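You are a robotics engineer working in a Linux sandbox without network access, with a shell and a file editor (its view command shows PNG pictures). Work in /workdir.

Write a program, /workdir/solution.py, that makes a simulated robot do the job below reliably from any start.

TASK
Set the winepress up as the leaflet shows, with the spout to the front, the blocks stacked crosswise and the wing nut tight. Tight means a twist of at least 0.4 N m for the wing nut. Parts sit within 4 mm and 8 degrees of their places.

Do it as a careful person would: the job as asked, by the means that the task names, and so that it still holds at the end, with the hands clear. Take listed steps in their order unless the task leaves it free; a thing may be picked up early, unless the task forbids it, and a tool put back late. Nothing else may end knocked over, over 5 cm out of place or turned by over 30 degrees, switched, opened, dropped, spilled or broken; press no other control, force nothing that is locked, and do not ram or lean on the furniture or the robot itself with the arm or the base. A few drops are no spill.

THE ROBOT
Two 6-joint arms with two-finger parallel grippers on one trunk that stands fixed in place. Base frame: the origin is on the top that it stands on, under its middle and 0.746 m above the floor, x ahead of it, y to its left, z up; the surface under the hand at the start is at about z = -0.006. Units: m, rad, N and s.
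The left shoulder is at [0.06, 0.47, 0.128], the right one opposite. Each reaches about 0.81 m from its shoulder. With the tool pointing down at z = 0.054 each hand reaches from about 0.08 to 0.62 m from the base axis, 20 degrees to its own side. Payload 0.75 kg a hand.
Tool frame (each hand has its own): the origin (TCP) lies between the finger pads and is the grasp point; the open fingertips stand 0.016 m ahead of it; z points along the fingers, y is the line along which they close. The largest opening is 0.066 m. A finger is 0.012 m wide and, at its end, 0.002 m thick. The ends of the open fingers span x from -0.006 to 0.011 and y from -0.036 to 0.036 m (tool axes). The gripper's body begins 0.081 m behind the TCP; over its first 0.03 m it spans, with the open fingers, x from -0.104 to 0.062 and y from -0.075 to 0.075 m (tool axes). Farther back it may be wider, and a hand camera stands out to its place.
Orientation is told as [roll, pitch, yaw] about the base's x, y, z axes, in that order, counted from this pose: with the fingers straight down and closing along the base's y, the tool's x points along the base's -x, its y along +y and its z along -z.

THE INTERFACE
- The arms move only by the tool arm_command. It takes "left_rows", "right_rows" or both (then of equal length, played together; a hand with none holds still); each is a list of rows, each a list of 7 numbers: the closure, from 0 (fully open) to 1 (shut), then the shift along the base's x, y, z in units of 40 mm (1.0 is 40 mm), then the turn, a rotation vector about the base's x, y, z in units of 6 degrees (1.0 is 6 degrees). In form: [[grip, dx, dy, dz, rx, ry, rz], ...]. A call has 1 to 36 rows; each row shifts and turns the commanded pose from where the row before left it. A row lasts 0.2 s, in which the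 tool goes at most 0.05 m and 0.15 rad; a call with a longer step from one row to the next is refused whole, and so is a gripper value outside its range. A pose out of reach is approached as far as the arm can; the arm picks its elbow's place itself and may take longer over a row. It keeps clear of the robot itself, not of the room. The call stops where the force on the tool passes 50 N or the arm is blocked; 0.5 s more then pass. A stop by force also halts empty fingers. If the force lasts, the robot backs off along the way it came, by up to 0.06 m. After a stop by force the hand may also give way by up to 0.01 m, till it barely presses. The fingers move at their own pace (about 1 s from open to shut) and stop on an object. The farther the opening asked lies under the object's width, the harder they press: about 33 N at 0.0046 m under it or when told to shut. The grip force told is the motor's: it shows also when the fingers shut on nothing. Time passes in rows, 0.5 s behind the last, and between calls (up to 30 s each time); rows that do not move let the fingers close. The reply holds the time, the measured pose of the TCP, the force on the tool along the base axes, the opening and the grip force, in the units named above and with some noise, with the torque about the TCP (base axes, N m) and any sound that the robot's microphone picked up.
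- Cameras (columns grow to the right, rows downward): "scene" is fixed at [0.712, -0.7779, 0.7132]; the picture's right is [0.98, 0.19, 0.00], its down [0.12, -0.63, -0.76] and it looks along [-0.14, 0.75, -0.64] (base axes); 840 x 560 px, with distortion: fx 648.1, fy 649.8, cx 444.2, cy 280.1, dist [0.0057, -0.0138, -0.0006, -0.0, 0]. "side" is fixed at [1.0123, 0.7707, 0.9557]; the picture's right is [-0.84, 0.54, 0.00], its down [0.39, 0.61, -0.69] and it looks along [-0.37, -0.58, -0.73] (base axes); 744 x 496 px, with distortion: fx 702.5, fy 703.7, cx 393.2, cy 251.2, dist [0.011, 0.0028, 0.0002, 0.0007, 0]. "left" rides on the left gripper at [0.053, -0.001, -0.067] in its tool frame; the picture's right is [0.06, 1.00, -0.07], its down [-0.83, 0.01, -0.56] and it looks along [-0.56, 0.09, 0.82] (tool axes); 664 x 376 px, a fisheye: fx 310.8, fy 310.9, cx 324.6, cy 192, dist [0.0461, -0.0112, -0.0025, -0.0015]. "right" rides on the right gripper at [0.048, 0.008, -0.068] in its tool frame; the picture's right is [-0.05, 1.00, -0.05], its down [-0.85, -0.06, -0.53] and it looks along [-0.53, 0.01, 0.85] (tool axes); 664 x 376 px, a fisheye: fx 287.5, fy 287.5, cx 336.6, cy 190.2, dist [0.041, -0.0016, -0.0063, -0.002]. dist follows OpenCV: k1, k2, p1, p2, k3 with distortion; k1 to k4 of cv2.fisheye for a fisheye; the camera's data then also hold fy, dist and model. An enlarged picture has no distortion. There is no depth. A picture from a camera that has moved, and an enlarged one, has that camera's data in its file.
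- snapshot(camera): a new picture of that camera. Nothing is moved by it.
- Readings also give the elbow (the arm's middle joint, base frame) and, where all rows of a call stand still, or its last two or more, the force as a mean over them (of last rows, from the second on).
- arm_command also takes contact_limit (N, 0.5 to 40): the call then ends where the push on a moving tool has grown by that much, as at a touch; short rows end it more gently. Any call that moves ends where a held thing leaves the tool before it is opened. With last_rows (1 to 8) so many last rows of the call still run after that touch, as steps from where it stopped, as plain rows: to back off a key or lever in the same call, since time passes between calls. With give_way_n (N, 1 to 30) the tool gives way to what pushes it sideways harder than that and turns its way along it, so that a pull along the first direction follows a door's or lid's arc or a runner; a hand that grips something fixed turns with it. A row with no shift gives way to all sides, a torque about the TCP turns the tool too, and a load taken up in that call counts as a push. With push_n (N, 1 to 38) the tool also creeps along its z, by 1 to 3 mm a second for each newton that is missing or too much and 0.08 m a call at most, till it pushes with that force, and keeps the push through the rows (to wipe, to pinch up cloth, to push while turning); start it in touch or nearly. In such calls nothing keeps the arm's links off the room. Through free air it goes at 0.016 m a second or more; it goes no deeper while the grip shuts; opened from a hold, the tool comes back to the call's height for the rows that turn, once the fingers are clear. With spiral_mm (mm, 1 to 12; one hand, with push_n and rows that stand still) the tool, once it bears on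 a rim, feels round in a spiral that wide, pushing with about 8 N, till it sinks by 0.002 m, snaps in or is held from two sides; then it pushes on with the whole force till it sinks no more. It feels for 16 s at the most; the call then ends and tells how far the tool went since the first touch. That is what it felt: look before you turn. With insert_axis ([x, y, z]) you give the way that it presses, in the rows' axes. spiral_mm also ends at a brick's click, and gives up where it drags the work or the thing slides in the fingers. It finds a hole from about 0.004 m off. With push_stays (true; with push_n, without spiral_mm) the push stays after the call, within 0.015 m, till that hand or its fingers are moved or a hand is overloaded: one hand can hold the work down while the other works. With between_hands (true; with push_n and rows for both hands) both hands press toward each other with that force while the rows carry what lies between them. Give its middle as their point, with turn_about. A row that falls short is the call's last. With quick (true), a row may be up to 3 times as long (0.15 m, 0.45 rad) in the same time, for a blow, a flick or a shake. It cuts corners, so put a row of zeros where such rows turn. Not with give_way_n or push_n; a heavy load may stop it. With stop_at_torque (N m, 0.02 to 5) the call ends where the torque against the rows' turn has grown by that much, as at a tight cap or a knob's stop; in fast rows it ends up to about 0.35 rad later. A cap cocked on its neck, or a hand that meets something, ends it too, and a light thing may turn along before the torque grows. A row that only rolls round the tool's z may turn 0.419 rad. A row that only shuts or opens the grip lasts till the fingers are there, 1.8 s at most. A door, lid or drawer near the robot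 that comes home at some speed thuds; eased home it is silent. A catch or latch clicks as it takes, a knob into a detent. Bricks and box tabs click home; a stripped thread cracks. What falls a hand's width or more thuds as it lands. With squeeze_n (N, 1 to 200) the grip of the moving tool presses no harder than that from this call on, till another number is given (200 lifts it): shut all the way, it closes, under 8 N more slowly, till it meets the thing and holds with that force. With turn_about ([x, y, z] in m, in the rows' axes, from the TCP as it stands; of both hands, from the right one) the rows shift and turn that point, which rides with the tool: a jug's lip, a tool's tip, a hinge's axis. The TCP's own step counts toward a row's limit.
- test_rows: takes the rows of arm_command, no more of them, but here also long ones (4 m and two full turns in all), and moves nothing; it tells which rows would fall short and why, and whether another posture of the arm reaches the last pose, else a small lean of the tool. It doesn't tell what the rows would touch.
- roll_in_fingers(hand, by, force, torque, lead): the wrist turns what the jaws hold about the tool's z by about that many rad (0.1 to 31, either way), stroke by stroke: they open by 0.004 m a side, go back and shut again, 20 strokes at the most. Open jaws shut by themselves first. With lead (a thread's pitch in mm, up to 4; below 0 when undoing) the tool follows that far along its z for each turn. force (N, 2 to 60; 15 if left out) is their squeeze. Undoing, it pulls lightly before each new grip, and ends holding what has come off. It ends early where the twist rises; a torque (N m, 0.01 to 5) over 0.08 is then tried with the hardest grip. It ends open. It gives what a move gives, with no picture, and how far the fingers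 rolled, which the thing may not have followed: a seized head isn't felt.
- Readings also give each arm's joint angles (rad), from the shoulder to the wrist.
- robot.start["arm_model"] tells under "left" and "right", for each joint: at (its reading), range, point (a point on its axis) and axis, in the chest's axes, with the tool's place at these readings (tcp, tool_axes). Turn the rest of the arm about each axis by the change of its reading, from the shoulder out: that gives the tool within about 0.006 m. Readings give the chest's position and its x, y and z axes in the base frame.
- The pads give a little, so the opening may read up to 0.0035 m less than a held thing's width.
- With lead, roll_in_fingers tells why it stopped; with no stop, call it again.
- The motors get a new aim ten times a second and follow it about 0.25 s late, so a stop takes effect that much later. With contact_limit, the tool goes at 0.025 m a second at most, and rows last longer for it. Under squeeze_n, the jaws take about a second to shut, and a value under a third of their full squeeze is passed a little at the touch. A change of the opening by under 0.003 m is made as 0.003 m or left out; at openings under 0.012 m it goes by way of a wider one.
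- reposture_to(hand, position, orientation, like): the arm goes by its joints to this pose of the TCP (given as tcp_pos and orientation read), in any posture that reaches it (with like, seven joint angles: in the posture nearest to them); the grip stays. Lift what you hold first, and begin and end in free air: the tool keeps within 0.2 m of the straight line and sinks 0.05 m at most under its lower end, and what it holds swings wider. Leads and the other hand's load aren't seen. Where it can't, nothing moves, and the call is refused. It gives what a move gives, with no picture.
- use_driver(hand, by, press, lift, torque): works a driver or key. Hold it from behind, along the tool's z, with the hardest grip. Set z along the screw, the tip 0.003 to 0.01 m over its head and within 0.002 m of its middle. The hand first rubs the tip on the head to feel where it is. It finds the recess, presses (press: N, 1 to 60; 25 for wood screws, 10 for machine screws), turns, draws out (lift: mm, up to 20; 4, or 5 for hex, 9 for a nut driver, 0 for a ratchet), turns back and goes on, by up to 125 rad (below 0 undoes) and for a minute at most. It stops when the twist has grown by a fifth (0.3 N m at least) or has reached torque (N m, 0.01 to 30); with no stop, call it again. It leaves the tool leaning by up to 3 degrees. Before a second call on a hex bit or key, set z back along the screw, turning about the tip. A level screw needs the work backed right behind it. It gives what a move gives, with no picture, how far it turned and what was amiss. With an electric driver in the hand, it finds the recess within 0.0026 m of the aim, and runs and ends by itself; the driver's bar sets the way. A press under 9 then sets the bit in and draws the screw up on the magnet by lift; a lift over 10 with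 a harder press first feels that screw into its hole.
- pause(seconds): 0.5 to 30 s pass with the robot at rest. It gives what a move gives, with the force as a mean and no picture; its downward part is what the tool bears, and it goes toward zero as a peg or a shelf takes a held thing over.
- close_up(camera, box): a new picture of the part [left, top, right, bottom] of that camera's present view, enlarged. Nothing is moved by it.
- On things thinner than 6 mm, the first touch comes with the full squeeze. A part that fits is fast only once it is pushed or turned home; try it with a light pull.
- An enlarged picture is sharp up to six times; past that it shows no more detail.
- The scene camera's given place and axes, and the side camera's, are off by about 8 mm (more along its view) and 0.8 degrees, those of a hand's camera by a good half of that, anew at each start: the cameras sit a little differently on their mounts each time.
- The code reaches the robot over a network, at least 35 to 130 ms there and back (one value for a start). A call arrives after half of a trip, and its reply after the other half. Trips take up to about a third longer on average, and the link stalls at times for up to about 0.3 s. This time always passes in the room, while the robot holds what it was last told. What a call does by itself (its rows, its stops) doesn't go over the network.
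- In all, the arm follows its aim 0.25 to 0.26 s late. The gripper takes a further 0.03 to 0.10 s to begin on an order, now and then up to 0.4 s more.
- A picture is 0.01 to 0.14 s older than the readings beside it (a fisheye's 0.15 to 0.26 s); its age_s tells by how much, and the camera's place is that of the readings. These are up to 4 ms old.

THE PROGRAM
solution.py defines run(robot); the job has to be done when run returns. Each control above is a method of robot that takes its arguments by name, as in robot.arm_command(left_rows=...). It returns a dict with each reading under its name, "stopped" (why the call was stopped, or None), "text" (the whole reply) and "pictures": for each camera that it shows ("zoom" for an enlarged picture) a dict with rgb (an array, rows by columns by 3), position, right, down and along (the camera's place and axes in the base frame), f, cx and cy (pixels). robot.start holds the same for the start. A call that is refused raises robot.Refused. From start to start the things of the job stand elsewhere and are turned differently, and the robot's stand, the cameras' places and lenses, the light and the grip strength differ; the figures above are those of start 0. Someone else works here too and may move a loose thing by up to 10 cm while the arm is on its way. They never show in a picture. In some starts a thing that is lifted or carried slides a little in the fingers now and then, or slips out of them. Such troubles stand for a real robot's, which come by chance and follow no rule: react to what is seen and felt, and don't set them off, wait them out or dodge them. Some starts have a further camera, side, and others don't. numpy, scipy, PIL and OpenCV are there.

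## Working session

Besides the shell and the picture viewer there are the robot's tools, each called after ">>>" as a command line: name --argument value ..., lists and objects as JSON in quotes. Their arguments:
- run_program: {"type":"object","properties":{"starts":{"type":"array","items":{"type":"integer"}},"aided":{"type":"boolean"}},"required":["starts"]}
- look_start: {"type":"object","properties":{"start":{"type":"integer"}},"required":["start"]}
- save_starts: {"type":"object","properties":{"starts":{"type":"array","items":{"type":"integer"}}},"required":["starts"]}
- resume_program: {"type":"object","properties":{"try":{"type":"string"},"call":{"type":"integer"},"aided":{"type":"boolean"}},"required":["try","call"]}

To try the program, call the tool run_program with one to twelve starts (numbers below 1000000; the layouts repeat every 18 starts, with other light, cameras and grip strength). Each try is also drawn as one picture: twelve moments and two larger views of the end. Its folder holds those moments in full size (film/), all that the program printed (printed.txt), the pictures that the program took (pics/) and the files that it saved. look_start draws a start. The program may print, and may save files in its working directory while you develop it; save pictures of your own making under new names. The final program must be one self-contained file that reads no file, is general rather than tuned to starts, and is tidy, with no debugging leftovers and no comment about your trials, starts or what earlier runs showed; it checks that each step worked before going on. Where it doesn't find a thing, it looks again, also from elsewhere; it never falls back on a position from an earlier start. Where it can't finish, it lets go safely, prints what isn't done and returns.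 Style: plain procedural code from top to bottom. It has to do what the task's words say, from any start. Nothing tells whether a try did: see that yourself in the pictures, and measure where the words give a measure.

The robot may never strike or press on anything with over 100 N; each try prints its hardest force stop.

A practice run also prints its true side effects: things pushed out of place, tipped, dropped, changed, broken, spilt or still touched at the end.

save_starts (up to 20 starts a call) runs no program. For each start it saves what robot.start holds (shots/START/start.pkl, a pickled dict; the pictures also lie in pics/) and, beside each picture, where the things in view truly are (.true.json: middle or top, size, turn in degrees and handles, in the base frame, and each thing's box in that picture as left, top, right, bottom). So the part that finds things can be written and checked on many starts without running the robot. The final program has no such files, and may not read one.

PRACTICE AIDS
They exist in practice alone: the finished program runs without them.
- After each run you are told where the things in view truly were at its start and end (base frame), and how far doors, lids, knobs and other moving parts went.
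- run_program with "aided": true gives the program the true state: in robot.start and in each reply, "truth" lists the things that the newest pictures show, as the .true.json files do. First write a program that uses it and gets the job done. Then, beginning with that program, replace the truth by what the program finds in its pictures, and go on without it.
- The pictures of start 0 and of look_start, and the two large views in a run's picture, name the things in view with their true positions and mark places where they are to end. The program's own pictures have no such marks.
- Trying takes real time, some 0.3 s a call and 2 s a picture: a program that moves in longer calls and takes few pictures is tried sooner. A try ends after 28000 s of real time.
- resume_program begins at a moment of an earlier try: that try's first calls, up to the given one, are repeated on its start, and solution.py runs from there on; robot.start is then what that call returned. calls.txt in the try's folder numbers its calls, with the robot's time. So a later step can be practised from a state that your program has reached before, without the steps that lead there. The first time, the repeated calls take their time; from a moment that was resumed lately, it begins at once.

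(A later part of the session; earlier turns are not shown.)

View /workdir/tmp/a.png

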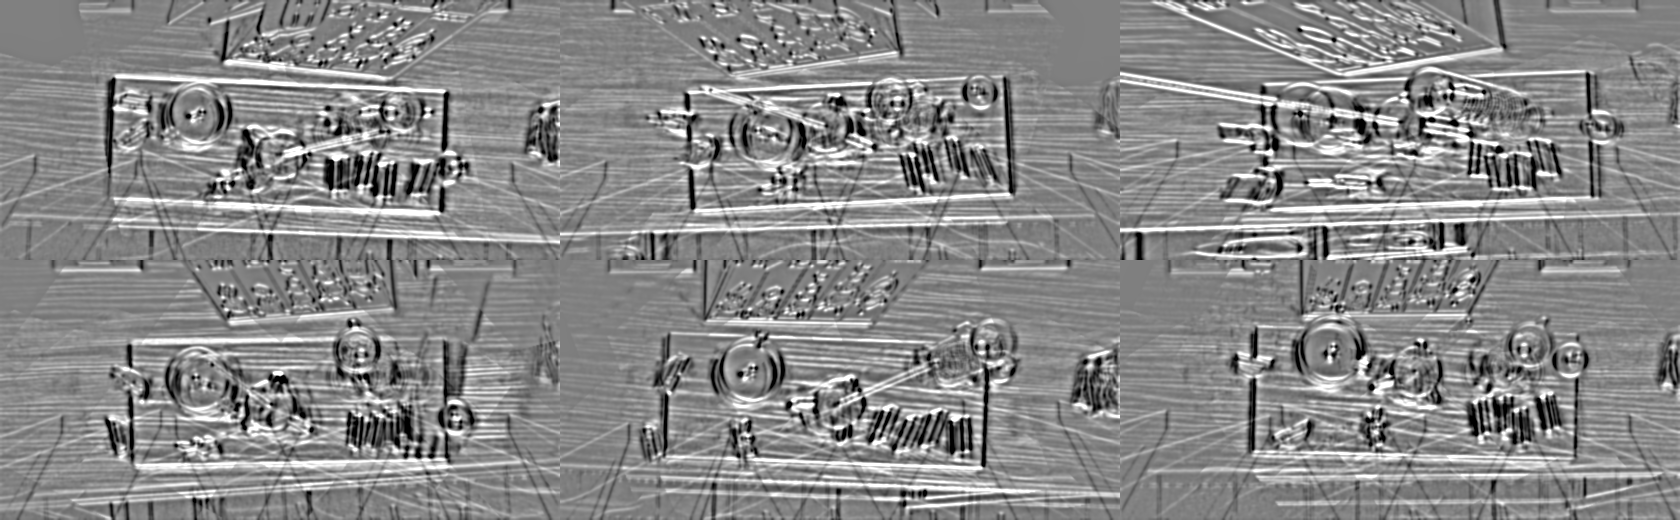

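```bash
cd /workdir && python3 - <<'E'
exec(open('dev/ed.py').read())
redef('about','''
def about(axis, angle):
    """The turn about a unit axis as a pose, for one angle or for many."""
    (x, y, z), angle = axis, np.asarray(angle)[..., None, None]
    cross = np.array([[0, -z, y, 0], [z, 0, -x, 0], [-y, x, 0, 0], [0, 0, 0, 0]])
    return np.eye(4) + np.sin(angle) * cross + (1 - np.cos(angle)) * (cross @ cross)
''')
sub('''def read_joints(hand):
    """The joint readings, refined by the pose reading, which has more digits."""
    coarse, fine = np.delete(reading(hand, "joint angles"), 2) * JOINT_SIGNS[hand], posture(hand, read_pose(hand))
    return fine if np.abs(fine - coarse).max() < 0.02 else coarse''','''def read_joints(hand):
    """The joint readings, refined by the pose reading, which has more digits. They are kept with the reply."""
    if hand not in state["reply"]:
        coarse, fine = np.delete(reading(hand, "joint angles"), 2) * JOINT_SIGNS[hand], posture(hand, read_pose(hand))
        state["reply"][hand] = fine if np.abs(fine - coarse).max() < 0.02 else coarse
    return state["reply"][hand]''')
sub("match > 0.6 and norm(difference(pose, fitted)[:2]) < 0.008","match > SEARCHES[what][2] and norm(difference(pose, fitted)[:2]) < 0.008")
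sub('''SEARCHES = {"stand": (120, 12), "basket": (180, 12), "pan": (360, 10), "plate": (1, 1), "block": (180, 6), "nut": (180, 10), "moon": (360, 10)}''',
'''# For each kind: the turn after which it looks alike, the step of the turns to try, and a match that leaves no doubt.
SEARCHES = {"stand": (120, 12, 0.65), "basket": (180, 12, 0.6), "pan": (360, 12, 0.48), "plate": (1, 1, 0.6),
            "block": (180, 6, 0.7), "nut": (180, 10, 0.58), "moon": (360, 10, 0.62)}''')
sub("np.arange(0, *SEARCHES[kind(name)]) * DEG","np.arange(0, *SEARCHES[kind(name)][:2]) * DEG")
sub("    period, stride = SEARCHES[name]","    period, stride, _ = SEARCHES[name]")
sub('''def suppose(name, pose, views):
    """Starts a thing at a pose and fits it to these pictures, the first one first. Gives how well it matches on average."""
    assume(name, pose, [0.012, 0.012, 0.006, 0.002, 0.002, 0.1] if name == "stand" else np.zeros(6))
    if name != "stand":
        tied = np.eye(len(state["doubt"]))
        tied[entry(name)] = np.linalg.solve(influence(name)[:, entry(name)], influence("stand"))
        state["doubt"] = tied @ state["doubt"] @ tied.T
        tilt = 0.007 / norm(skin(name)[:, :2]).max()
        loosen([name], [0.008, 0.008, 0.006, tilt, tilt, 0.1], middle_of(name))
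    matches = []''','''def enter(name, pose):
    """Starts a thing's entry at a pose that was found in pictures which have been fitted to the stand."""
    assume(name, pose, np.zeros(6))
    tied = np.eye(len(state["doubt"]))
    tied[entry(name)] = np.linalg.solve(influence(name)[:, entry(name)], influence("stand"))
    state["doubt"] = tied @ state["doubt"] @ tied.T


def suppose(name, pose, views):
    """Starts a thing at a pose and fits it to these pictures in their order. Gives how well it matches on average."""
    enter(name, pose)
    swing = 0.007 / norm(skin(name)[:, :2]).max()
    tilt, matches = swing if name in PARTS else 0.002, []
    loosen([name], np.array([0.008, 0.008, 0.006, tilt, tilt, swing]), middle_of(name))''')
open('src/g_search.py','a').write('''def find_board(views):
    """Looks for two pairs of parallel edges around the stand, in the sum of all pictures as seen from above."""
    centre, total, best = place("stand")[:3, 3], 0, (-np.inf,)
    for view in views:
        note(view["reply"])
        total = total + seen_from_above(view, centre[2])
    along, across = np.arange(-0.6, 0.6, CELL), np.arange(-0.3, 0.3, CELL)

    def edge_pair(offsets, strength, size):
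        fits = (offsets[:, None] < -0.05) & (offsets > 0.05) & (np.abs((offsets - offsets[:, None]) / size - 1) < 0.05)
        low, high = np.unravel_index(np.where(fits, strength[:, None] + strength, -np.inf).argmax(), fits.shape)
        return strength[low] + strength[high], offsets[low], offsets[high]

    for angle in np.arange(0, np.pi, 0.5 * DEG):
        pose = frame(centre) @ about(Z, angle)
        points = apply(pose, np.dstack([*np.meshgrid(along, across), np.zeros((len(across), len(along)))]))
        crosswise = sample(total, (points[..., :2] - SEARCHED[0]) / CELL) @ doubled(pose[:2, 0])
        sides, near, far = edge_pair(across, -crosswise[:, np.abs(along) < 0.38].mean(1), BOARD_SIZE[1])
        ends, first, last = edge_pair(along, crosswise[(across > near) & (across < far)].mean(0), BOARD_SIZE[0])
        if sides + ends > best[0]:
            best = sides + ends, pose @ frame([(first + last) / 2, (near + far) / 2, 0]), [last - first, far - near] / BOARD_SIZE
    TRIED.append(best[0])
    if best[0] > 1.2:
        enter("board", best[1])
        state["belief"]["size"] = np.r_[scale(), best[2], 1, 1, 1]


def find_leaflet(views):
    """Tries the outline of the leaflet's front at all places between the robot and the stand."""
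    model, (x, _, z) = SHAPES["leaflet"], place("stand")[:3, 3]
    front = np.flatnonzero(np.minimum(model["face_a"][:, 1], model["face_b"][:, 1]) < -0.8)[::15]
    spots = frame([(a, b, z - 0.0115) for a in np.arange(0.05, x - 0.15, 0.008) for b in np.arange(-0.35, 0.35, 0.008)])
    poses = spots @ about(Z, np.arange(60, 121, 2) * DEG)[:, None]
    scores = np.zeros(poses.shape[:2])
    for view in views:
        note(view["reply"])
        field = cv2.GaussianBlur(view["directions"], (0, 0), 2.5) - cv2.GaussianBlur(view["directions"], (0, 0), 9)
        for score, seen in zip(scores, inverse(place(eye(view["camera"]))) @ poses):
            pixels, normals = edge_pixels(view, apply(seen, model["points"][front]), model["along"][front] @ seen[0, :3, :3].T)
            score += ((sample(field, pixels) * doubled(normals)).sum(2) * in_picture(view, pixels)).sum(1)
    ranked, tried = poses.reshape(-1, 4, 4)[np.argsort(-scores.ravel())], []
    for _ in range(12):
        tried.append(trial("leaflet", ranked[0], views))
        ranked = ranked[norm(apply(ranked, skin("leaflet")[:5]) - apply(ranked[0], skin("leaflet")[:5])).max(1) > 0.025]
    TRIED.append(tried)
    match, fitted = max(tried, key=lambda found: found[0])
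    if match > SURE_MATCH:
        enter("leaflet", fitted)


def paleness(view):
    """For each of the three gaps between the stand's legs, how much paler the rim is in its middle; nan if it doesn't show."""
    back, result = inverse(place(eye(view["camera"]))) @ place("stand"), []
    for middle in (270, 30, 150):
        angles = (middle + np.linspace(-12, 12, 40)) * DEG
        rim, top = [apply(back, swept(np.array(point) * scale(), angles)) for point in ((0.0595, 0.029), (0.05, 0.0335))]
        square_on = (-unit(rim) * (swept((1, 0), angles) @ back[:3, :3].T)).sum(1)
        shows = (square_on > 0.3) & in_picture(view, project(view, rim)) & ~hidden(rim, screens(view["camera"]))
        colours = sample(view["rgb"].astype(np.float32), project(view, np.array([rim, top])))
        on_rim, on_top = colours[..., 1] / (colours[..., 0] + 1)
        result.append((np.median(on_rim[shows]), np.median(on_top[shows]), square_on.mean()) if shows.mean() > 0.6 else np.nan)
    return result


''')
sub('''"board": shape(box(-405, 405, -154, 154, -11.5, 0), size=(1, 2, 3), grain=0.01),''','''"board": shape(box(-405, 405, -154, 154, -11.5, 0), size=(1, 2, 3), grain=0.01),''')
sub("SPINDLE_TOP = 0.2145\n","SPINDLE_TOP = 0.2145\nBOARD_SIZE = np.array([0.81, 0.308])\n")
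sub('factors("board")[:2] * [0.405, 0.154]','factors("board")[:2] * BOARD_SIZE / 2')
E
cat > tmp/t4.py <<'E'
exec(open('dev/det.py').read())
for n in sys.argv[1:]:
    V,T,s=load(f'021_start{n}',[2,4,6,8,9,10,11,12,14,17,15,18,19]); state.update(pickle.load(open(f'tmp/det{n}.pkl','rb'))); TRIED=[]; t=time.time()
    for v in V[8:10]: note(v['reply']); learn(v)
    st=miss('stand',place('stand'),T)[0]
    find_board(V[:4]+V[5:10]); b=[x for x in state['robot'].start['truth'] if 'work board' in x['name']][0]['size']
    o=f"{n} board {TRIED[0]:.1f} {(miss('board',place('board'),T)[0]-st).round()} {((state['belief']['size'][1:3]*BOARD_SIZE-b[:2])*1e3).round()} {time.time()-t:.0f}s"
    find_leaflet([V[4],V[0],V[2],V[8],V[9]])
    o+=' leaflet '+' '.join(f"{m*100:.0f}{'*'*int(norm(miss('leaflet',p,T)[0]-st)<20)}" for m,p in TRIED[1] if m)+f' {time.time()-t:.0f}s'
    k=int(round(wrapped(heading(T['stand'][0])-heading(place('stand')))/DEG/120)); state['belief']['stand']=place('stand')@about(Z,k*120*DEG)
    print(o); o='    '
    for v in V[10:]:
        note(v['reply']); learn(v); o+=' | '+v['camera'][0]+' '+' '.join('-' if p is np.nan else '%.0f/%.0f(%.1f)'%(p[0]*100,p[1]*100,p[2]) for p in paleness(v))
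    print(o,flush=True)
E
export OMP_NUM_THREADS=1 OPENBLAS_NUM_THREADS=1; python3 tmp/t4.py 0 1 2 3 4 5 > tmp/o1 & sleep 1; python3 tmp/t4.py 6 7 8 9 10 11 > tmp/o2; wait; cat tmp/o1 tmp/o2 | sed 's/  */ /g'
```

```text
0 board 7.7 [-0. -0. -0. -1.] [4. 1.] 2s leaflet 86* 49 63 60 60 57 85* 76* 85* 10s
 | l - - 38/43(0.6) | r - - - | s 60/52(0.7) - -
1 board 7.2 [-0. 1. -1. 0.] [ 3. -1.] 2s leaflet 79* 78* 58 75* 57 9s
 | l - 36/41(0.6) - | r - - 42/40(0.6) | s - 40/38(0.4) -
2 board 5.7 [-2. 15. -1. -0.] [-34. -2.] 3s leaflet 84* 81* 81* 51 82* 42 43 67* 49 41 41 9s
 | l - 32/29(0.6) - | r - - 37/33(0.5) | s 71/33(0.4) - -
3 board 5.6 [-1. -0. 0. 0.] [-2. -3.] 2s leaflet 74* 50 46 73* 53 55 42 58 37 73* 41 9s
 | l - - 36/36(0.6) | r 77/39(0.4) - - | s 74/54(0.4) - -
4 board 5.3 [-3. -0. -0. -0.] [-2. 3.] 3s leaflet 85* 85* 35 39 81* 63 9s
 | l - 39/47(0.6) - | r - - 41/42(0.6) | s 72/41(0.3) - -
5 board 6.2 [ 0. 0. -1. 0.] [ 1. -2.] 2s leaflet 81* 61 63 58 51 49 45 81* 49 8s
 | l - 30/32(0.6) - | r - - 28/35(0.6) | s - - -
6 board 4.6 [-0. -0. -0. -0.] [-2. -2.] 3s leaflet 83* 82* 81* 62 48 54 39 49 9s
 | l - 34/35(0.6) - | r - - 41/37(0.6) | s 62/39(0.5) - -
7 board 5.9 [ 1. -0. -1. 0.] [-3. -1.] 2s leaflet 87* 86* 51 43 46 82* 50 47 10s
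 | l 74/45(0.4) - - | r - 37/48(0.6) - | s - - 40/46(0.6)
8 board 6.0 [-0. 0. -1. 1.] [ 3. -0.] 3s leaflet 89* 89* 54 55 89* 53 51 50 50 54 49 69 9s
 | l - 34/37(0.6) - | r - - 39/37(0.6) | s 67/36(0.5) - -
9 board 5.4 [ 1. 0. 0. -0.] [4. 2.] 2s leaflet 81* 62 46 55 43 80* 44 45 67 66 81* 8s
 | l - 41/38(0.6) - | r - - 44/38(0.5) | s - - 50/53(0.4)
10 board 5.9 [-1. 0. 1. -0.] [-6. -3.] 2s leaflet 74* 54 54 45 74* 54 73* 9s
 | l - 39/38(0.6) - | r - - 39/39(0.6) | s 79/42(0.4) - -
11 board 3.7 [ 1. -1. -0. 1.] [-5. -3.] 2s leaflet 84* 84* 61* 52 57 83* 51 49 68* 52 50 8s
 | l - 35/38(0.5) - | r - - 31/51(0.6) | s 66/53(0.5) - -
```

```bash
cd /workdir && wc -l src/*.py dev/*.py && cat build.py && cat src/a_geometry.py src/b_shapes.py
```

```text
   150 src/a_geometry.py
   303 src/b_shapes.py
   261 src/c_vision.py
   229 src/e_motion.py
   184 src/f_plan.py
   173 src/g_search.py
   218 src/g_skills.py
   184 src/h_nut.py
    14 src/z_run.py
   120 dev/base.py
    63 dev/calib.py
    18 dev/cheat.py
    18 dev/det.py
    13 dev/e1.py
    49 dev/e2.py
    47 dev/e3.py
    29 dev/e4.py
    28 dev/e5.py
    17 dev/e6.py
     9 dev/e7.py
    13 dev/ed.py
    82 dev/geo.py
    70 dev/hooks.py
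    58 dev/kin.py
     9 dev/kin2.py
    24 dev/kin3.py
    24 dev/kin4.py
    25 dev/off.py
    34 dev/plansim.py
    16 dev/resume.py
    12 dev/show.py
  1716 dev/sol.py
    41 dev/srv.py
    21 dev/tools.py
    17 dev/trace.py
   109 dev/vis0.py
  4398 total
import sys,glob
code=''.join(open(f).read() for f in sorted(glob.glob('/workdir/src/*.py')))
open('/workdir/dev/sol.py','w').write(code)
if len(sys.argv)>1:
    open('/workdir/solution.py','w').write(code+''.join('\n'+(open(a).read() if a.endswith('.py') else a+'\n') for a in sys.argv[1:] if a!='final'))
"""Sets the winepress up: pan, basket, half moons, crossed blocks, plate and a tight wing nut.

One Kalman filter holds the places of the things and cameras and the errors of the arms. It is fed by
fitting edge models of the things to the pictures. Poses are 4 x 4 matrices; units are m and rad.
"""
import cv2
import numpy as np
from scipy.spatial import cKDTree
from scipy.spatial.transform import Rotation

X, Y, Z = np.eye(3)
DEG = np.pi / 180
HANDS = ("left", "right")


# ---------------------------------------------------------------- poses

def turn(vector):
    return Rotation.from_rotvec(vector).as_matrix()


def frame(place=(0, 0, 0), axes=np.eye(3)):
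    place, axes = np.asarray(place, float), np.asarray(axes)
    pose = np.zeros(np.broadcast_shapes(place.shape[:-1], axes.shape[:-2]) + (4, 4))
    pose[..., :3, :3], pose[..., :3, 3], pose[..., 3, 3] = axes, place, 1
    return pose


def about(axis, angle):
    """The turn about a unit axis as a pose, for one angle or for many."""
    (x, y, z), angle = axis, np.asarray(angle)[..., None, None]
    cross = np.array([[0, -z, y, 0], [z, 0, -x, 0], [-y, x, 0, 0], [0, 0, 0, 0]])
    return np.eye(4) + np.sin(angle) * cross + (1 - np.cos(angle)) * (cross @ cross)


def inverse(pose):
    return np.linalg.inv(pose)


def apply(pose, points):
    return points @ np.swapaxes(pose[..., :3, :3], -1, -2) + (pose[:3, 3] if pose.ndim == 2 else pose[..., None, :3, 3])


def nudged(pose, step):
    """The pose shifted, and turned about its own origin, by six numbers in its parent's axes."""
    return frame(pose[..., :3, 3] + step[..., :3], turn(step[..., 3:]) @ pose[..., :3, :3])


def difference(pose, origin):
    return np.r_[pose[:3, 3] - origin[:3, 3], Rotation.from_matrix(pose[:3, :3] @ origin[:3, :3].T).as_rotvec()]


def raised(pose, height):
    return frame(Z * height) @ pose


def norm(vector):
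    return np.linalg.norm(vector, axis=-1)


def unit(vector):
    return vector / np.maximum(norm(vector), 1e-12)[..., None]


def heading(pose):
    return np.arctan2(pose[1, 0], pose[0, 0])


def wrapped(angle, period=2 * np.pi):
    return (angle + period / 2) % period - period / 2


# ---------------------------------------------------------------- shapes, given in mm

def edge(start, end, face_a, face_b, spacing=2.0):
    """Samples of a straight edge: point, direction and the normals of the two faces that meet in it."""
    count = max(1, round(norm(end - start) / spacing))
    points = start + (np.arange(count)[:, None] + 0.5) / count * (end - start)
    return np.stack(np.broadcast_arrays(points, unit(end - start), face_a, face_b), 1)


def loft(low, high):
    """Edge samples and triangles of the solid between two polygons in space."""
    low, high = np.array(low, float), np.array(high, float)
    if np.cross(low, np.roll(low, -1, 0)).sum(0) @ (high - low).sum(0) < 0:
        low, high = high, low
    low_next, high_next = np.roll(low, -1, 0), np.roll(high, -1, 0)
    sides = unit(np.cross(high_next - low, high - low_next))
    bottom, top = unit(np.cross(low_next, low).sum(0)), unit(np.cross(high, high_next).sum(0))
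    edges, faces = [], []
    for i, (a, b, c, d) in enumerate(zip(low, low_next, high_next, high)):
        edges += [edge(a, b, sides[i], bottom), edge(d, c, sides[i], top), edge(a, d, sides[i - 1], sides[i])]
        faces += [[a, b, c], [a, c, d], [high.mean(0), d, c], [low.mean(0), b, a]]
    return np.concatenate(edges), np.array(faces)


def prism(outline, low, high):
    return loft([(*p, low) for p in outline], [(*p, high) for p in outline])


def box(x0, x1, y0, y1, z0, z1):
    return prism([(x0, y0), (x1, y0), (x1, y1), (x0, y1)], z0, z1)


def fin(outline, width, degrees):
    """An upright slab with a (radius, height) outline that points the given way."""
    return loft(*[apply(about(Z, degrees * DEG), np.array([(r, y, z) for r, z in outline])) for y in (-width / 2, width / 2)])


def swept(point, angles):
    return np.c_[point[0] * np.cos(angles), point[0] * np.sin(angles), np.full(len(angles), point[1])]


def lathe(outline, gap=0.0):
    """A (radius, height) outline swept about z, but for a gap around -y."""
    outline = np.array(outline, float)
    following = np.roll(outline, -1, 0)
    along = unit(following - outline)
    outward = along[:, ::-1] * [1, -1]
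    facets = np.linspace(gap, 2 * np.pi - gap, 49) - np.pi / 2
    middles = (facets[1:] + facets[:-1]) / 2
    edges, faces = [], []
    for i, (a, b) in enumerate(zip(outline, following)):
        ring_a, ring_b = swept(a, facets[::2]), swept(b, facets[::2])
        if a[0] > 0:
            angles = np.linspace(facets[0], facets[-1], max(16, round(np.pi * a[0])), endpoint=False)
            edges.append(np.stack([swept(a, angles), swept((1, 0), angles + np.pi / 2),
                                   swept(outward[i - 1], angles), swept(outward[i], angles)], 1))
            faces.append(np.stack([ring_a[:-1], ring_a[1:], ring_b[1:]], 1))
        if b[0] > 0:
            faces.append(np.stack([ring_a[:-1], ring_b[1:], ring_b[:-1]], 1))
        if a[0] > 0 and abs(outward[i, 0]) > 0.3:
            for point in np.linspace(a, b, 2 * max(1, round(norm(b - a) / 2)) + 1)[1::2]:
                edges.append(np.stack([swept(point, middles), swept(along[i], middles),
                                       swept(outward[i], facets[:-1]), swept(outward[i], facets[1:])], 1))
    return np.concatenate(edges), np.concatenate(faces)


def shape(*pieces, size=(0, 0, 0), grain=0.002):
    """Edges to fit, faces that hide and skin points to keep clear of. size tells which factors scale its axes."""
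    edges = np.concatenate([piece[0] for piece in pieces])
    faces = np.concatenate([piece[1] for piece in pieces]) / 1000
    areas = norm(np.cross(faces[:, 1] - faces[:, 0], faces[:, 2] - faces[:, 0])) / 2
    random = np.random.default_rng(0)
    chosen = random.choice(faces, int(areas.sum() / grain ** 2), p=areas / areas.sum())
    skin = np.einsum("ni,nij->nj", random.dirichlet((1, 1, 1), len(chosen)), chosen)
    return {"points": edges[:, 0] / 1000, "along": edges[:, 1], "face_a": edges[:, 2], "face_b": edges[:, 3],
            "sharp": (edges[:, 2] * edges[:, 3]).sum(1) < 0.8, "faces": faces, "skin": skin, "size": list(size)}


def half_moon():
    rim, notch = np.arccos(1.2 / 47.9), np.arccos(1.2 / 7.9)
    outline = np.r_[swept((47.9, 0), np.linspace(-rim, rim, 25)), swept((7.9, 0), np.linspace(notch, -notch, 7))]
    return shape(prism(outline[:, :2], 0.5, 9.9), box(18.3, 31.9, -32.5, 32.5, 9.9, 29.7))


def finger(side):
    """A shut finger in the tool's axes. Only the edges of its tapered end are fitted."""
    sections = []
    for x0, x1, outer, z in ((-1.5, 8.3, 1.67, 16.15), (-17.7, 17, 21.4, -28), (-21, 21, 25, -36),
                             (-24, 31, 26.5, -41), (-26, 34, 26.5, -50), (-20, 26, 26.5, -58), (-18, 24, 26.5, -72)):
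        inner = 0.102 * (16.15 - z)
        sections.append([(x0, side * inner, z), (x1, side * inner, z), (x1, side * outer, z), (x0, side * outer, z)])
    pieces = [loft(low, high) for low, high in zip(sections, sections[1:])]
    return shape(*[(edges[edges[:, 0, 2] > -26], faces) for edges, faces in pieces], size=(3, 3, 3))


LEG = [(50, 15.6), (83.5, 1.3), (96.4, 1.3), (96.4, 3.3), (89.2, 15.8), (56, 31.3)]
WING = [(14, 4.7), (42.3, 12.8), (44.4, 16.8), (44.4, 30.1), (40.5, 33.5), (29.9, 33.5), (14, 20.6)]
SHAPES = {
    "stand": shape(lathe([(0, 25), (59.3, 25), (59.3, 33.3), (5.8, 33.3), (5.8, 210), (3.5, 214.2), (0, 214.2)]),
                   fin(LEG, 17, 90), fin(LEG, 17, 210), fin(LEG, 17, 330)),
    "pan": shape(lathe([(72.4, 4), (72.4, 1.8), (75.1, 1.8), (77.8, 23.9), (75.2, 23.9)], gap=0.122),
                 lathe([(6.8, 1.8), (73.4, 1.8), (73.4, 4), (11.9, 4), (11.9, 24), (9.7, 28.2), (6.8, 28.2)]),
                 box(-11.6, -9.1, -103.5, -76, 1.8, 16), box(9.1, 11.6, -103.5, -76, 1.8, 16), box(-9.1, 9.1, -103.5, -74, 1.8, 4)),
    "basket": shape(lathe([(13.2, 0), (51.6, 0), (53.2, 74.9), (49.7, 74.9), (49.7, 57), (13.2, 57)]),
                    box(52, 74.7, -6.1, 6.1, 54.8, 73.2), box(-74.7, -52, -6.1, 6.1, 54.8, 73.2)),
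    "moon": half_moon(),
    "block": shape(box(-43.6, 43.6, -9.7, 9.7, 0.4, 19.5)),
    "plate": shape(lathe([(6.7, 0), (39.8, 0), (39.8, 4.5), (37.9, 6.9), (14, 6.9), (14, 22.8), (6.7, 22.8)])),
    "nut": shape(lathe([(5.9, 0.5), (14.7, 0.5), (14.7, 22.2), (5.9, 22.2)]), fin(WING, 9.3, 0), fin(WING, 9.3, 180)),
    "board": shape(box(-405, 405, -154, 154, -11.5, 0), size=(1, 2, 3), grain=0.01),
    "leaflet": shape(fin([(-96.5, 3.5), (-95.3, 2.8), (54.3, 263.3), (53.1, 264)], 420.5, 90), size=(3, 3, 3), grain=0.005),
    "finger-": finger(-1),
    "finger+": finger(1),
}
MOONS = ("moon 1", "moon 2")
BLOCKS = ("block 1", "block 2", "block 3", "block 4")
PARTS = ("pan", "basket", *MOONS, *BLOCKS, "plate", "nut")
THINGS = ("board", "leaflet", "stand", *PARTS)
MASS = {"pan": 0.14, "basket": 0.6, "moon": 0.04, "block": 0.02, "plate": 0.2, "nut": 0.1, "stand": 0.0}
SPINDLE_TOP = 0.2145
BOARD_SIZE = np.array([0.81, 0.308])


def kind(name):
    return name.split()[0]


# ---------------------------------------------------------------- the arms

SHOULDER = {"left": np.array([0.06, 0.47, 0.128]), "right": np.array([0.06, -0.47, 0.128])}
UPPER_ARM, FOREARM, HAND_LENGTH = np.array([0.05955, 0, 0.3]), 0.3, 0.19974
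FINGERS_DOWN = about(Y, np.pi)
JOINT_SIGNS = {"left": np.array([-1, 1, 1, -1, 1, -1]), "right": np.ones(6)}


def links(hand, joints):
    """Poses of the upper arm, the forearm and the tool."""
    q = np.moveaxis(joints, -1, 0)
    upper = frame(SHOULDER[hand]) @ about(Z, q[0]) @ about(Y, q[1])
    fore = upper @ frame(UPPER_ARM) @ about(Y, q[2] - np.pi / 2)
    wrist = fore @ frame(X * FOREARM) @ about(X, q[3]) @ about(Y, q[4]) @ about(X, q[5])
    return upper, fore, wrist @ frame(X * HAND_LENGTH) @ about(Y, np.pi / 2)


def posture(hand, pose):
    """Joint angles for a tool pose, elbow up; not a number where the pose is out of reach."""
    wrist = pose[..., :3, 3] - HAND_LENGTH * pose[..., :3, 2] - SHOULDER[hand]
    reach, upper = norm(wrist), norm(UPPER_ARM)
    reach = np.where((reach > 0.1) & (reach < upper + FOREARM), reach, np.nan)
    rise = np.arcsin(wrist[..., 2] / reach)
    waist = np.arctan2(wrist[..., 1], wrist[..., 0])
    lean = np.arccos((upper ** 2 + reach ** 2 - FOREARM ** 2) / (2 * upper * reach))
    slope = np.arccos((FOREARM ** 2 + reach ** 2 - upper ** 2) / (2 * FOREARM * reach)) - rise
    shoulder = np.arctan2(UPPER_ARM[2], UPPER_ARM[0]) - rise - lean
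    rest = about(Y, -slope) @ about(Z, -waist) @ pose @ about(Y, -np.pi / 2)
    return np.stack([waist, shoulder, np.pi / 2 + slope - shoulder, np.arctan2(rest[..., 1, 0], -rest[..., 2, 0]),
                     np.arccos(np.clip(rest[..., 0, 0], -1, 1)), np.arctan2(rest[..., 0, 1], rest[..., 0, 2])], -1)


def jacobian(hand, joints):
    tool = links(hand, joints)[2]
    return np.stack([difference(moved, tool) for moved in links(hand, joints + 1e-6 * np.eye(6))[2]], 1) / 1e-6


def pointing(azimuth, tilt):
    """The tool's turn with the fingers tilted from straight down toward an azimuth and closing level."""
    return about(Z, azimuth) @ about(Y, -np.asarray(tilt)) @ FINGERS_DOWN


def bearing(hand, place):
    return np.arctan2(place[1] - SHOULDER[hand][1], place[0] - SHOULDER[hand][0])


# ---------------------------------------------------------------- what is believed

ENTRIES = (*THINGS, "scene", "side", "size", *[f"{what} {hand}" for hand in HANDS for what in ("camera", "joints", "base", "sway")])
SWAY = np.array([0.002] * 3 + [0.009] * 3)
SLID = np.array([1, 1, 0, 0, 0, 15])
state = {}


class Trouble(Exception):
    """A step that did not work out."""


def entry(name):
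    return slice(6 * ENTRIES.index(name), 6 * ENTRIES.index(name) + 6)


def reading(hand, what):
    return np.array(state["reply"][f"{hand}_{what}"])


def read_pose(hand):
    return frame(reading(hand, "tcp_pos"), Rotation.from_euler("xyz", reading(hand, "orientation")).as_matrix()) @ FINGERS_DOWN


def read_joints(hand):
    """The joint readings, refined by the pose reading, which has more digits. They are kept with the reply."""
    if hand not in state["reply"]:
        coarse, fine = np.delete(reading(hand, "joint angles"), 2) * JOINT_SIGNS[hand], posture(hand, read_pose(hand))
        state["reply"][hand] = fine if np.abs(fine - coarse).max() < 0.02 else coarse
    return state["reply"][hand]


def camera_pose(picture):
    axes = np.array([picture["right"], picture["down"], picture["along"]]).T
    return frame(picture["position"], Rotation.from_matrix(axes).as_matrix())


def begin(robot):
    count = 6 * len(ENTRIES)
    state.update(robot=robot, reply=robot.start, lenses=robot.start["pictures"], doubt=np.zeros((count, count)),
                 belief={}, holder={}, aim={}, seats={}, closure=dict.fromkeys(HANDS, 0.0), mass=dict(MASS))
    assume("size", np.array([0.97, 1, 1, 1, 1, 1]), [0.03, 0.03, 0.03, 0, 0, 0])
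    for camera, picture in state["lenses"].items():
        if camera in HANDS:
            mount = inverse(read_pose(camera)) @ camera_pose(picture)
            assume(f"camera {camera}", mount, [0.003, 0.003, 0.006] + [0.006] * 3, mount[:3, :3])
            assume(f"joints {camera}", np.zeros(6), [0.015, 0.015, 0.02, 0.04, 0.04, 0.04])
            assume(f"base {camera}", np.zeros(6), [0.006] * 3 + [0.003] * 3)
            assume(f"sway {camera}", np.zeros(6), SWAY)
        else:
            assume(camera, camera_pose(picture), [0.006, 0.006, 0.011] + [0.01] * 3, camera_pose(picture)[:3, :3])


def assume(name, value, spread, axes=np.eye(3)):
    """Starts an entry anew, unrelated to all others."""
    root = np.kron(np.eye(2), axes) * spread
    state["belief"][name] = value
    state["doubt"][entry(name)] = state["doubt"][:, entry(name)] = 0
    state["doubt"][entry(name), entry(name)] = root @ root.T


def scale():
    return state["belief"]["size"][0]


def factors(name):
    return state["belief"]["size"][SHAPES[kind(name)]["size"]]


def known(names=THINGS):
    return [name for name in names if name in state["belief"]]


def stack():
    """The stand and the parts that have been set on it."""
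    return ["stand", *state["seats"]]


def held(hand):
    return next((name for name, holder in state["holder"].items() if holder == hand), None)


def tool(hand, joints=None):
    """Where the tool truly is, now or at the given joint readings."""
    belief = state["belief"]
    joints = read_joints(hand) if joints is None else joints
    return nudged(links(hand, joints + belief[f"joints {hand}"])[2], belief[f"base {hand}"] + belief[f"sway {hand}"])


def joints_for(hand, pose):
    """The joint readings at which the tool truly has this pose."""
    belief = state["belief"]
    return posture(hand, nudged(pose, -belief[f"base {hand}"] - belief[f"sway {hand}"])) - belief[f"joints {hand}"]


def carrier(name):
    last_word = name.split()[-1]
    return last_word if last_word in HANDS else state["holder"].get(name)


def place(name):
    """The pose of a thing, a finger or a camera in the base frame."""
    hand = carrier(name)
    if name.startswith("finger"):
        return tool(hand) @ frame(Y * reading(hand, "finger_gap") / (2 if "+" in name else -2))
    return tool(hand) @ state["belief"][name] if hand else state["belief"][name]


def twist(pivot, axes=np.eye(3)):
    """Maps a shift and a turn about a pivot to the same motion told about the base's origin."""
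    return np.block([[axes, np.cross(np.eye(3), pivot) @ axes], [np.zeros((3, 3)), axes]])


def influence(name):
    """How each of the filter's numbers moves a thing, a finger or a camera."""
    hand, result = carrier(name), np.zeros((6, len(state["doubt"])))
    parent = tool(hand) if hand else np.eye(4)
    if hand:
        result[:, entry(f"base {hand}")] = result[:, entry(f"sway {hand}")] = twist(parent[:3, 3])
        result[:, entry(f"joints {hand}")] = twist(parent[:3, 3]) @ jacobian(hand, read_joints(hand))
    if name in ENTRIES:
        result[:, entry(name)] = twist(place(name)[:3, 3], parent[:3, :3])
    return result


def corrected(belief, change):
    return {name: nudged(value, change[entry(name)]) if value.ndim == 2 else value + change[entry(name)]
            for name, value in belief.items()}


def loosen(names, spread, pivot=None):
    """Allows that these things have moved together by about so much."""
    motion = twist(place(names[0])[:3, 3] if pivot is None else pivot) * spread
    root = np.zeros((len(state["doubt"]), 6))
    for name in names:
        root[entry(name)] = np.linalg.solve(influence(name)[:, entry(name)], motion)
    state["doubt"] = state["doubt"] + root @ root.T


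def hand_over(name, hand):
    """From now on the thing moves with this hand, or with none."""
    pose, before = place(name), influence(name)
    state["holder"][name] = hand
    state["belief"][name] = inverse(tool(hand)) @ pose if hand else pose
    after, change = influence(name), np.eye(len(state["doubt"]))
    change[entry(name)] += np.linalg.solve(after[:, entry(name)], before - after)
    state["doubt"] = change @ state["doubt"] @ change.T


def rest_on(name, support, height, centred=1.0):
    """Tells the filter that a thing lies level so high above another's origin, and how near to its axis."""
    pose = place(name)
    rows = (inverse(twist(pose[:3, 3])) @ (influence(name) - influence(support)))[:5]
    rows[2, entry("size").start] = -height
    noise = np.diag([centred, centred, 0.0005, 0.004, 0.004]) ** 2
    gain = state["doubt"] @ rows.T @ np.linalg.inv(rows @ state["doubt"] @ rows.T + noise)
    miss = difference(place(support) @ frame(Z * height * scale()), pose)[:5]
    miss[2] += miss[:2] @ place(support)[:2, 2]
    state["belief"] = corrected(state["belief"], gain @ miss)
    state["doubt"] = state["doubt"] - gain @ rows @ state["doubt"]


def note(reply):
    """Takes new readings. The part of an arm's error that goes with its posture fades as it moves."""
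    before = {hand: read_joints(hand) for hand in HANDS}
    state["reply"] = reply
    for hand in HANDS:
        kept, sway = np.exp(-norm(read_joints(hand) - before[hand]) / 1.5), entry(f"sway {hand}")
        state["belief"][f"sway {hand}"] = state["belief"][f"sway {hand}"] * kept
        state["doubt"][sway] *= kept
        state["doubt"][:, sway] *= kept
        state["doubt"][sway, sway] += np.diag(SWAY ** 2) * (1 - kept ** 2)


# ---------------------------------------------------------------- the room that the arms take up

def beads(*strings):
    """Rows of x, y, z and radius for strings of balls, each given in mm as (start, end, radius, count)."""
    return np.concatenate([np.linspace((*a, radius), (*b, radius), count) for a, b, radius, count in strings]) / 1000


UPPER_BEADS = beads(((0, 0, 0), (0, 0, 40), 62, 2), ((0, 0, 90), (0, 0, 240), 32, 7), ((5, 0, 285), (60, 0, 300), 55, 3))
FORE_BEADS = beads(((40, 0, 0), (60, 0, 0), 50, 2), ((100, 0, 0), (300, 0, 0), 33, 9))
HAND_BEADS = beads(((0, 0, -180), (0, 0, -150), 33, 2), ((-10, 0, -125), (-10, 0, -105), 28, 2), ((3, -62, -85), (3, 62, -85), 22, 9),
                   ((-52, 0, -121), (-60, 0, -121), 14, 2), ((-76, -10, -120), (-76, 10, -120), 16, 2),
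                   ((-95, -10, -108), (-95, 10, -108), 16, 2))
FINGER_BEADS = beads(((-10, 14, -32), (10, 14, -32), 10, 3), ((-15, 16, -48), (22, 16, -48), 12, 4), ((-7, 16, -64), (14, 16, -64), 12, 2))


def body(hand, joints, opening):
    """Centres and radii of balls that fill an arm, all but its fingertips, for one posture or for many."""
    upper, fore, _ = links(hand, joints + state["belief"][f"joints {hand}"])
    one_finger = FINGER_BEADS + [0, opening / 2, 0, 0]
    camera = [*apply(state["belief"][f"camera {hand}"], Z * -0.011), 0.0105]
    at_tool = np.vstack([HAND_BEADS, one_finger, one_finger * [1, -1, 1, 1], camera])
    groups = ((upper, UPPER_BEADS), (fore, FORE_BEADS), (tool(hand, joints), at_tool))
    return (np.concatenate([apply(pose, balls[:, :3]) for pose, balls in groups], -2),
            np.concatenate([balls[:, 3] for _, balls in groups]))


def fingers(hand):
    return [f"finger- {hand}", f"finger+ {hand}"]


def other(hand):
    return "left" if hand == "right" else "right"
```

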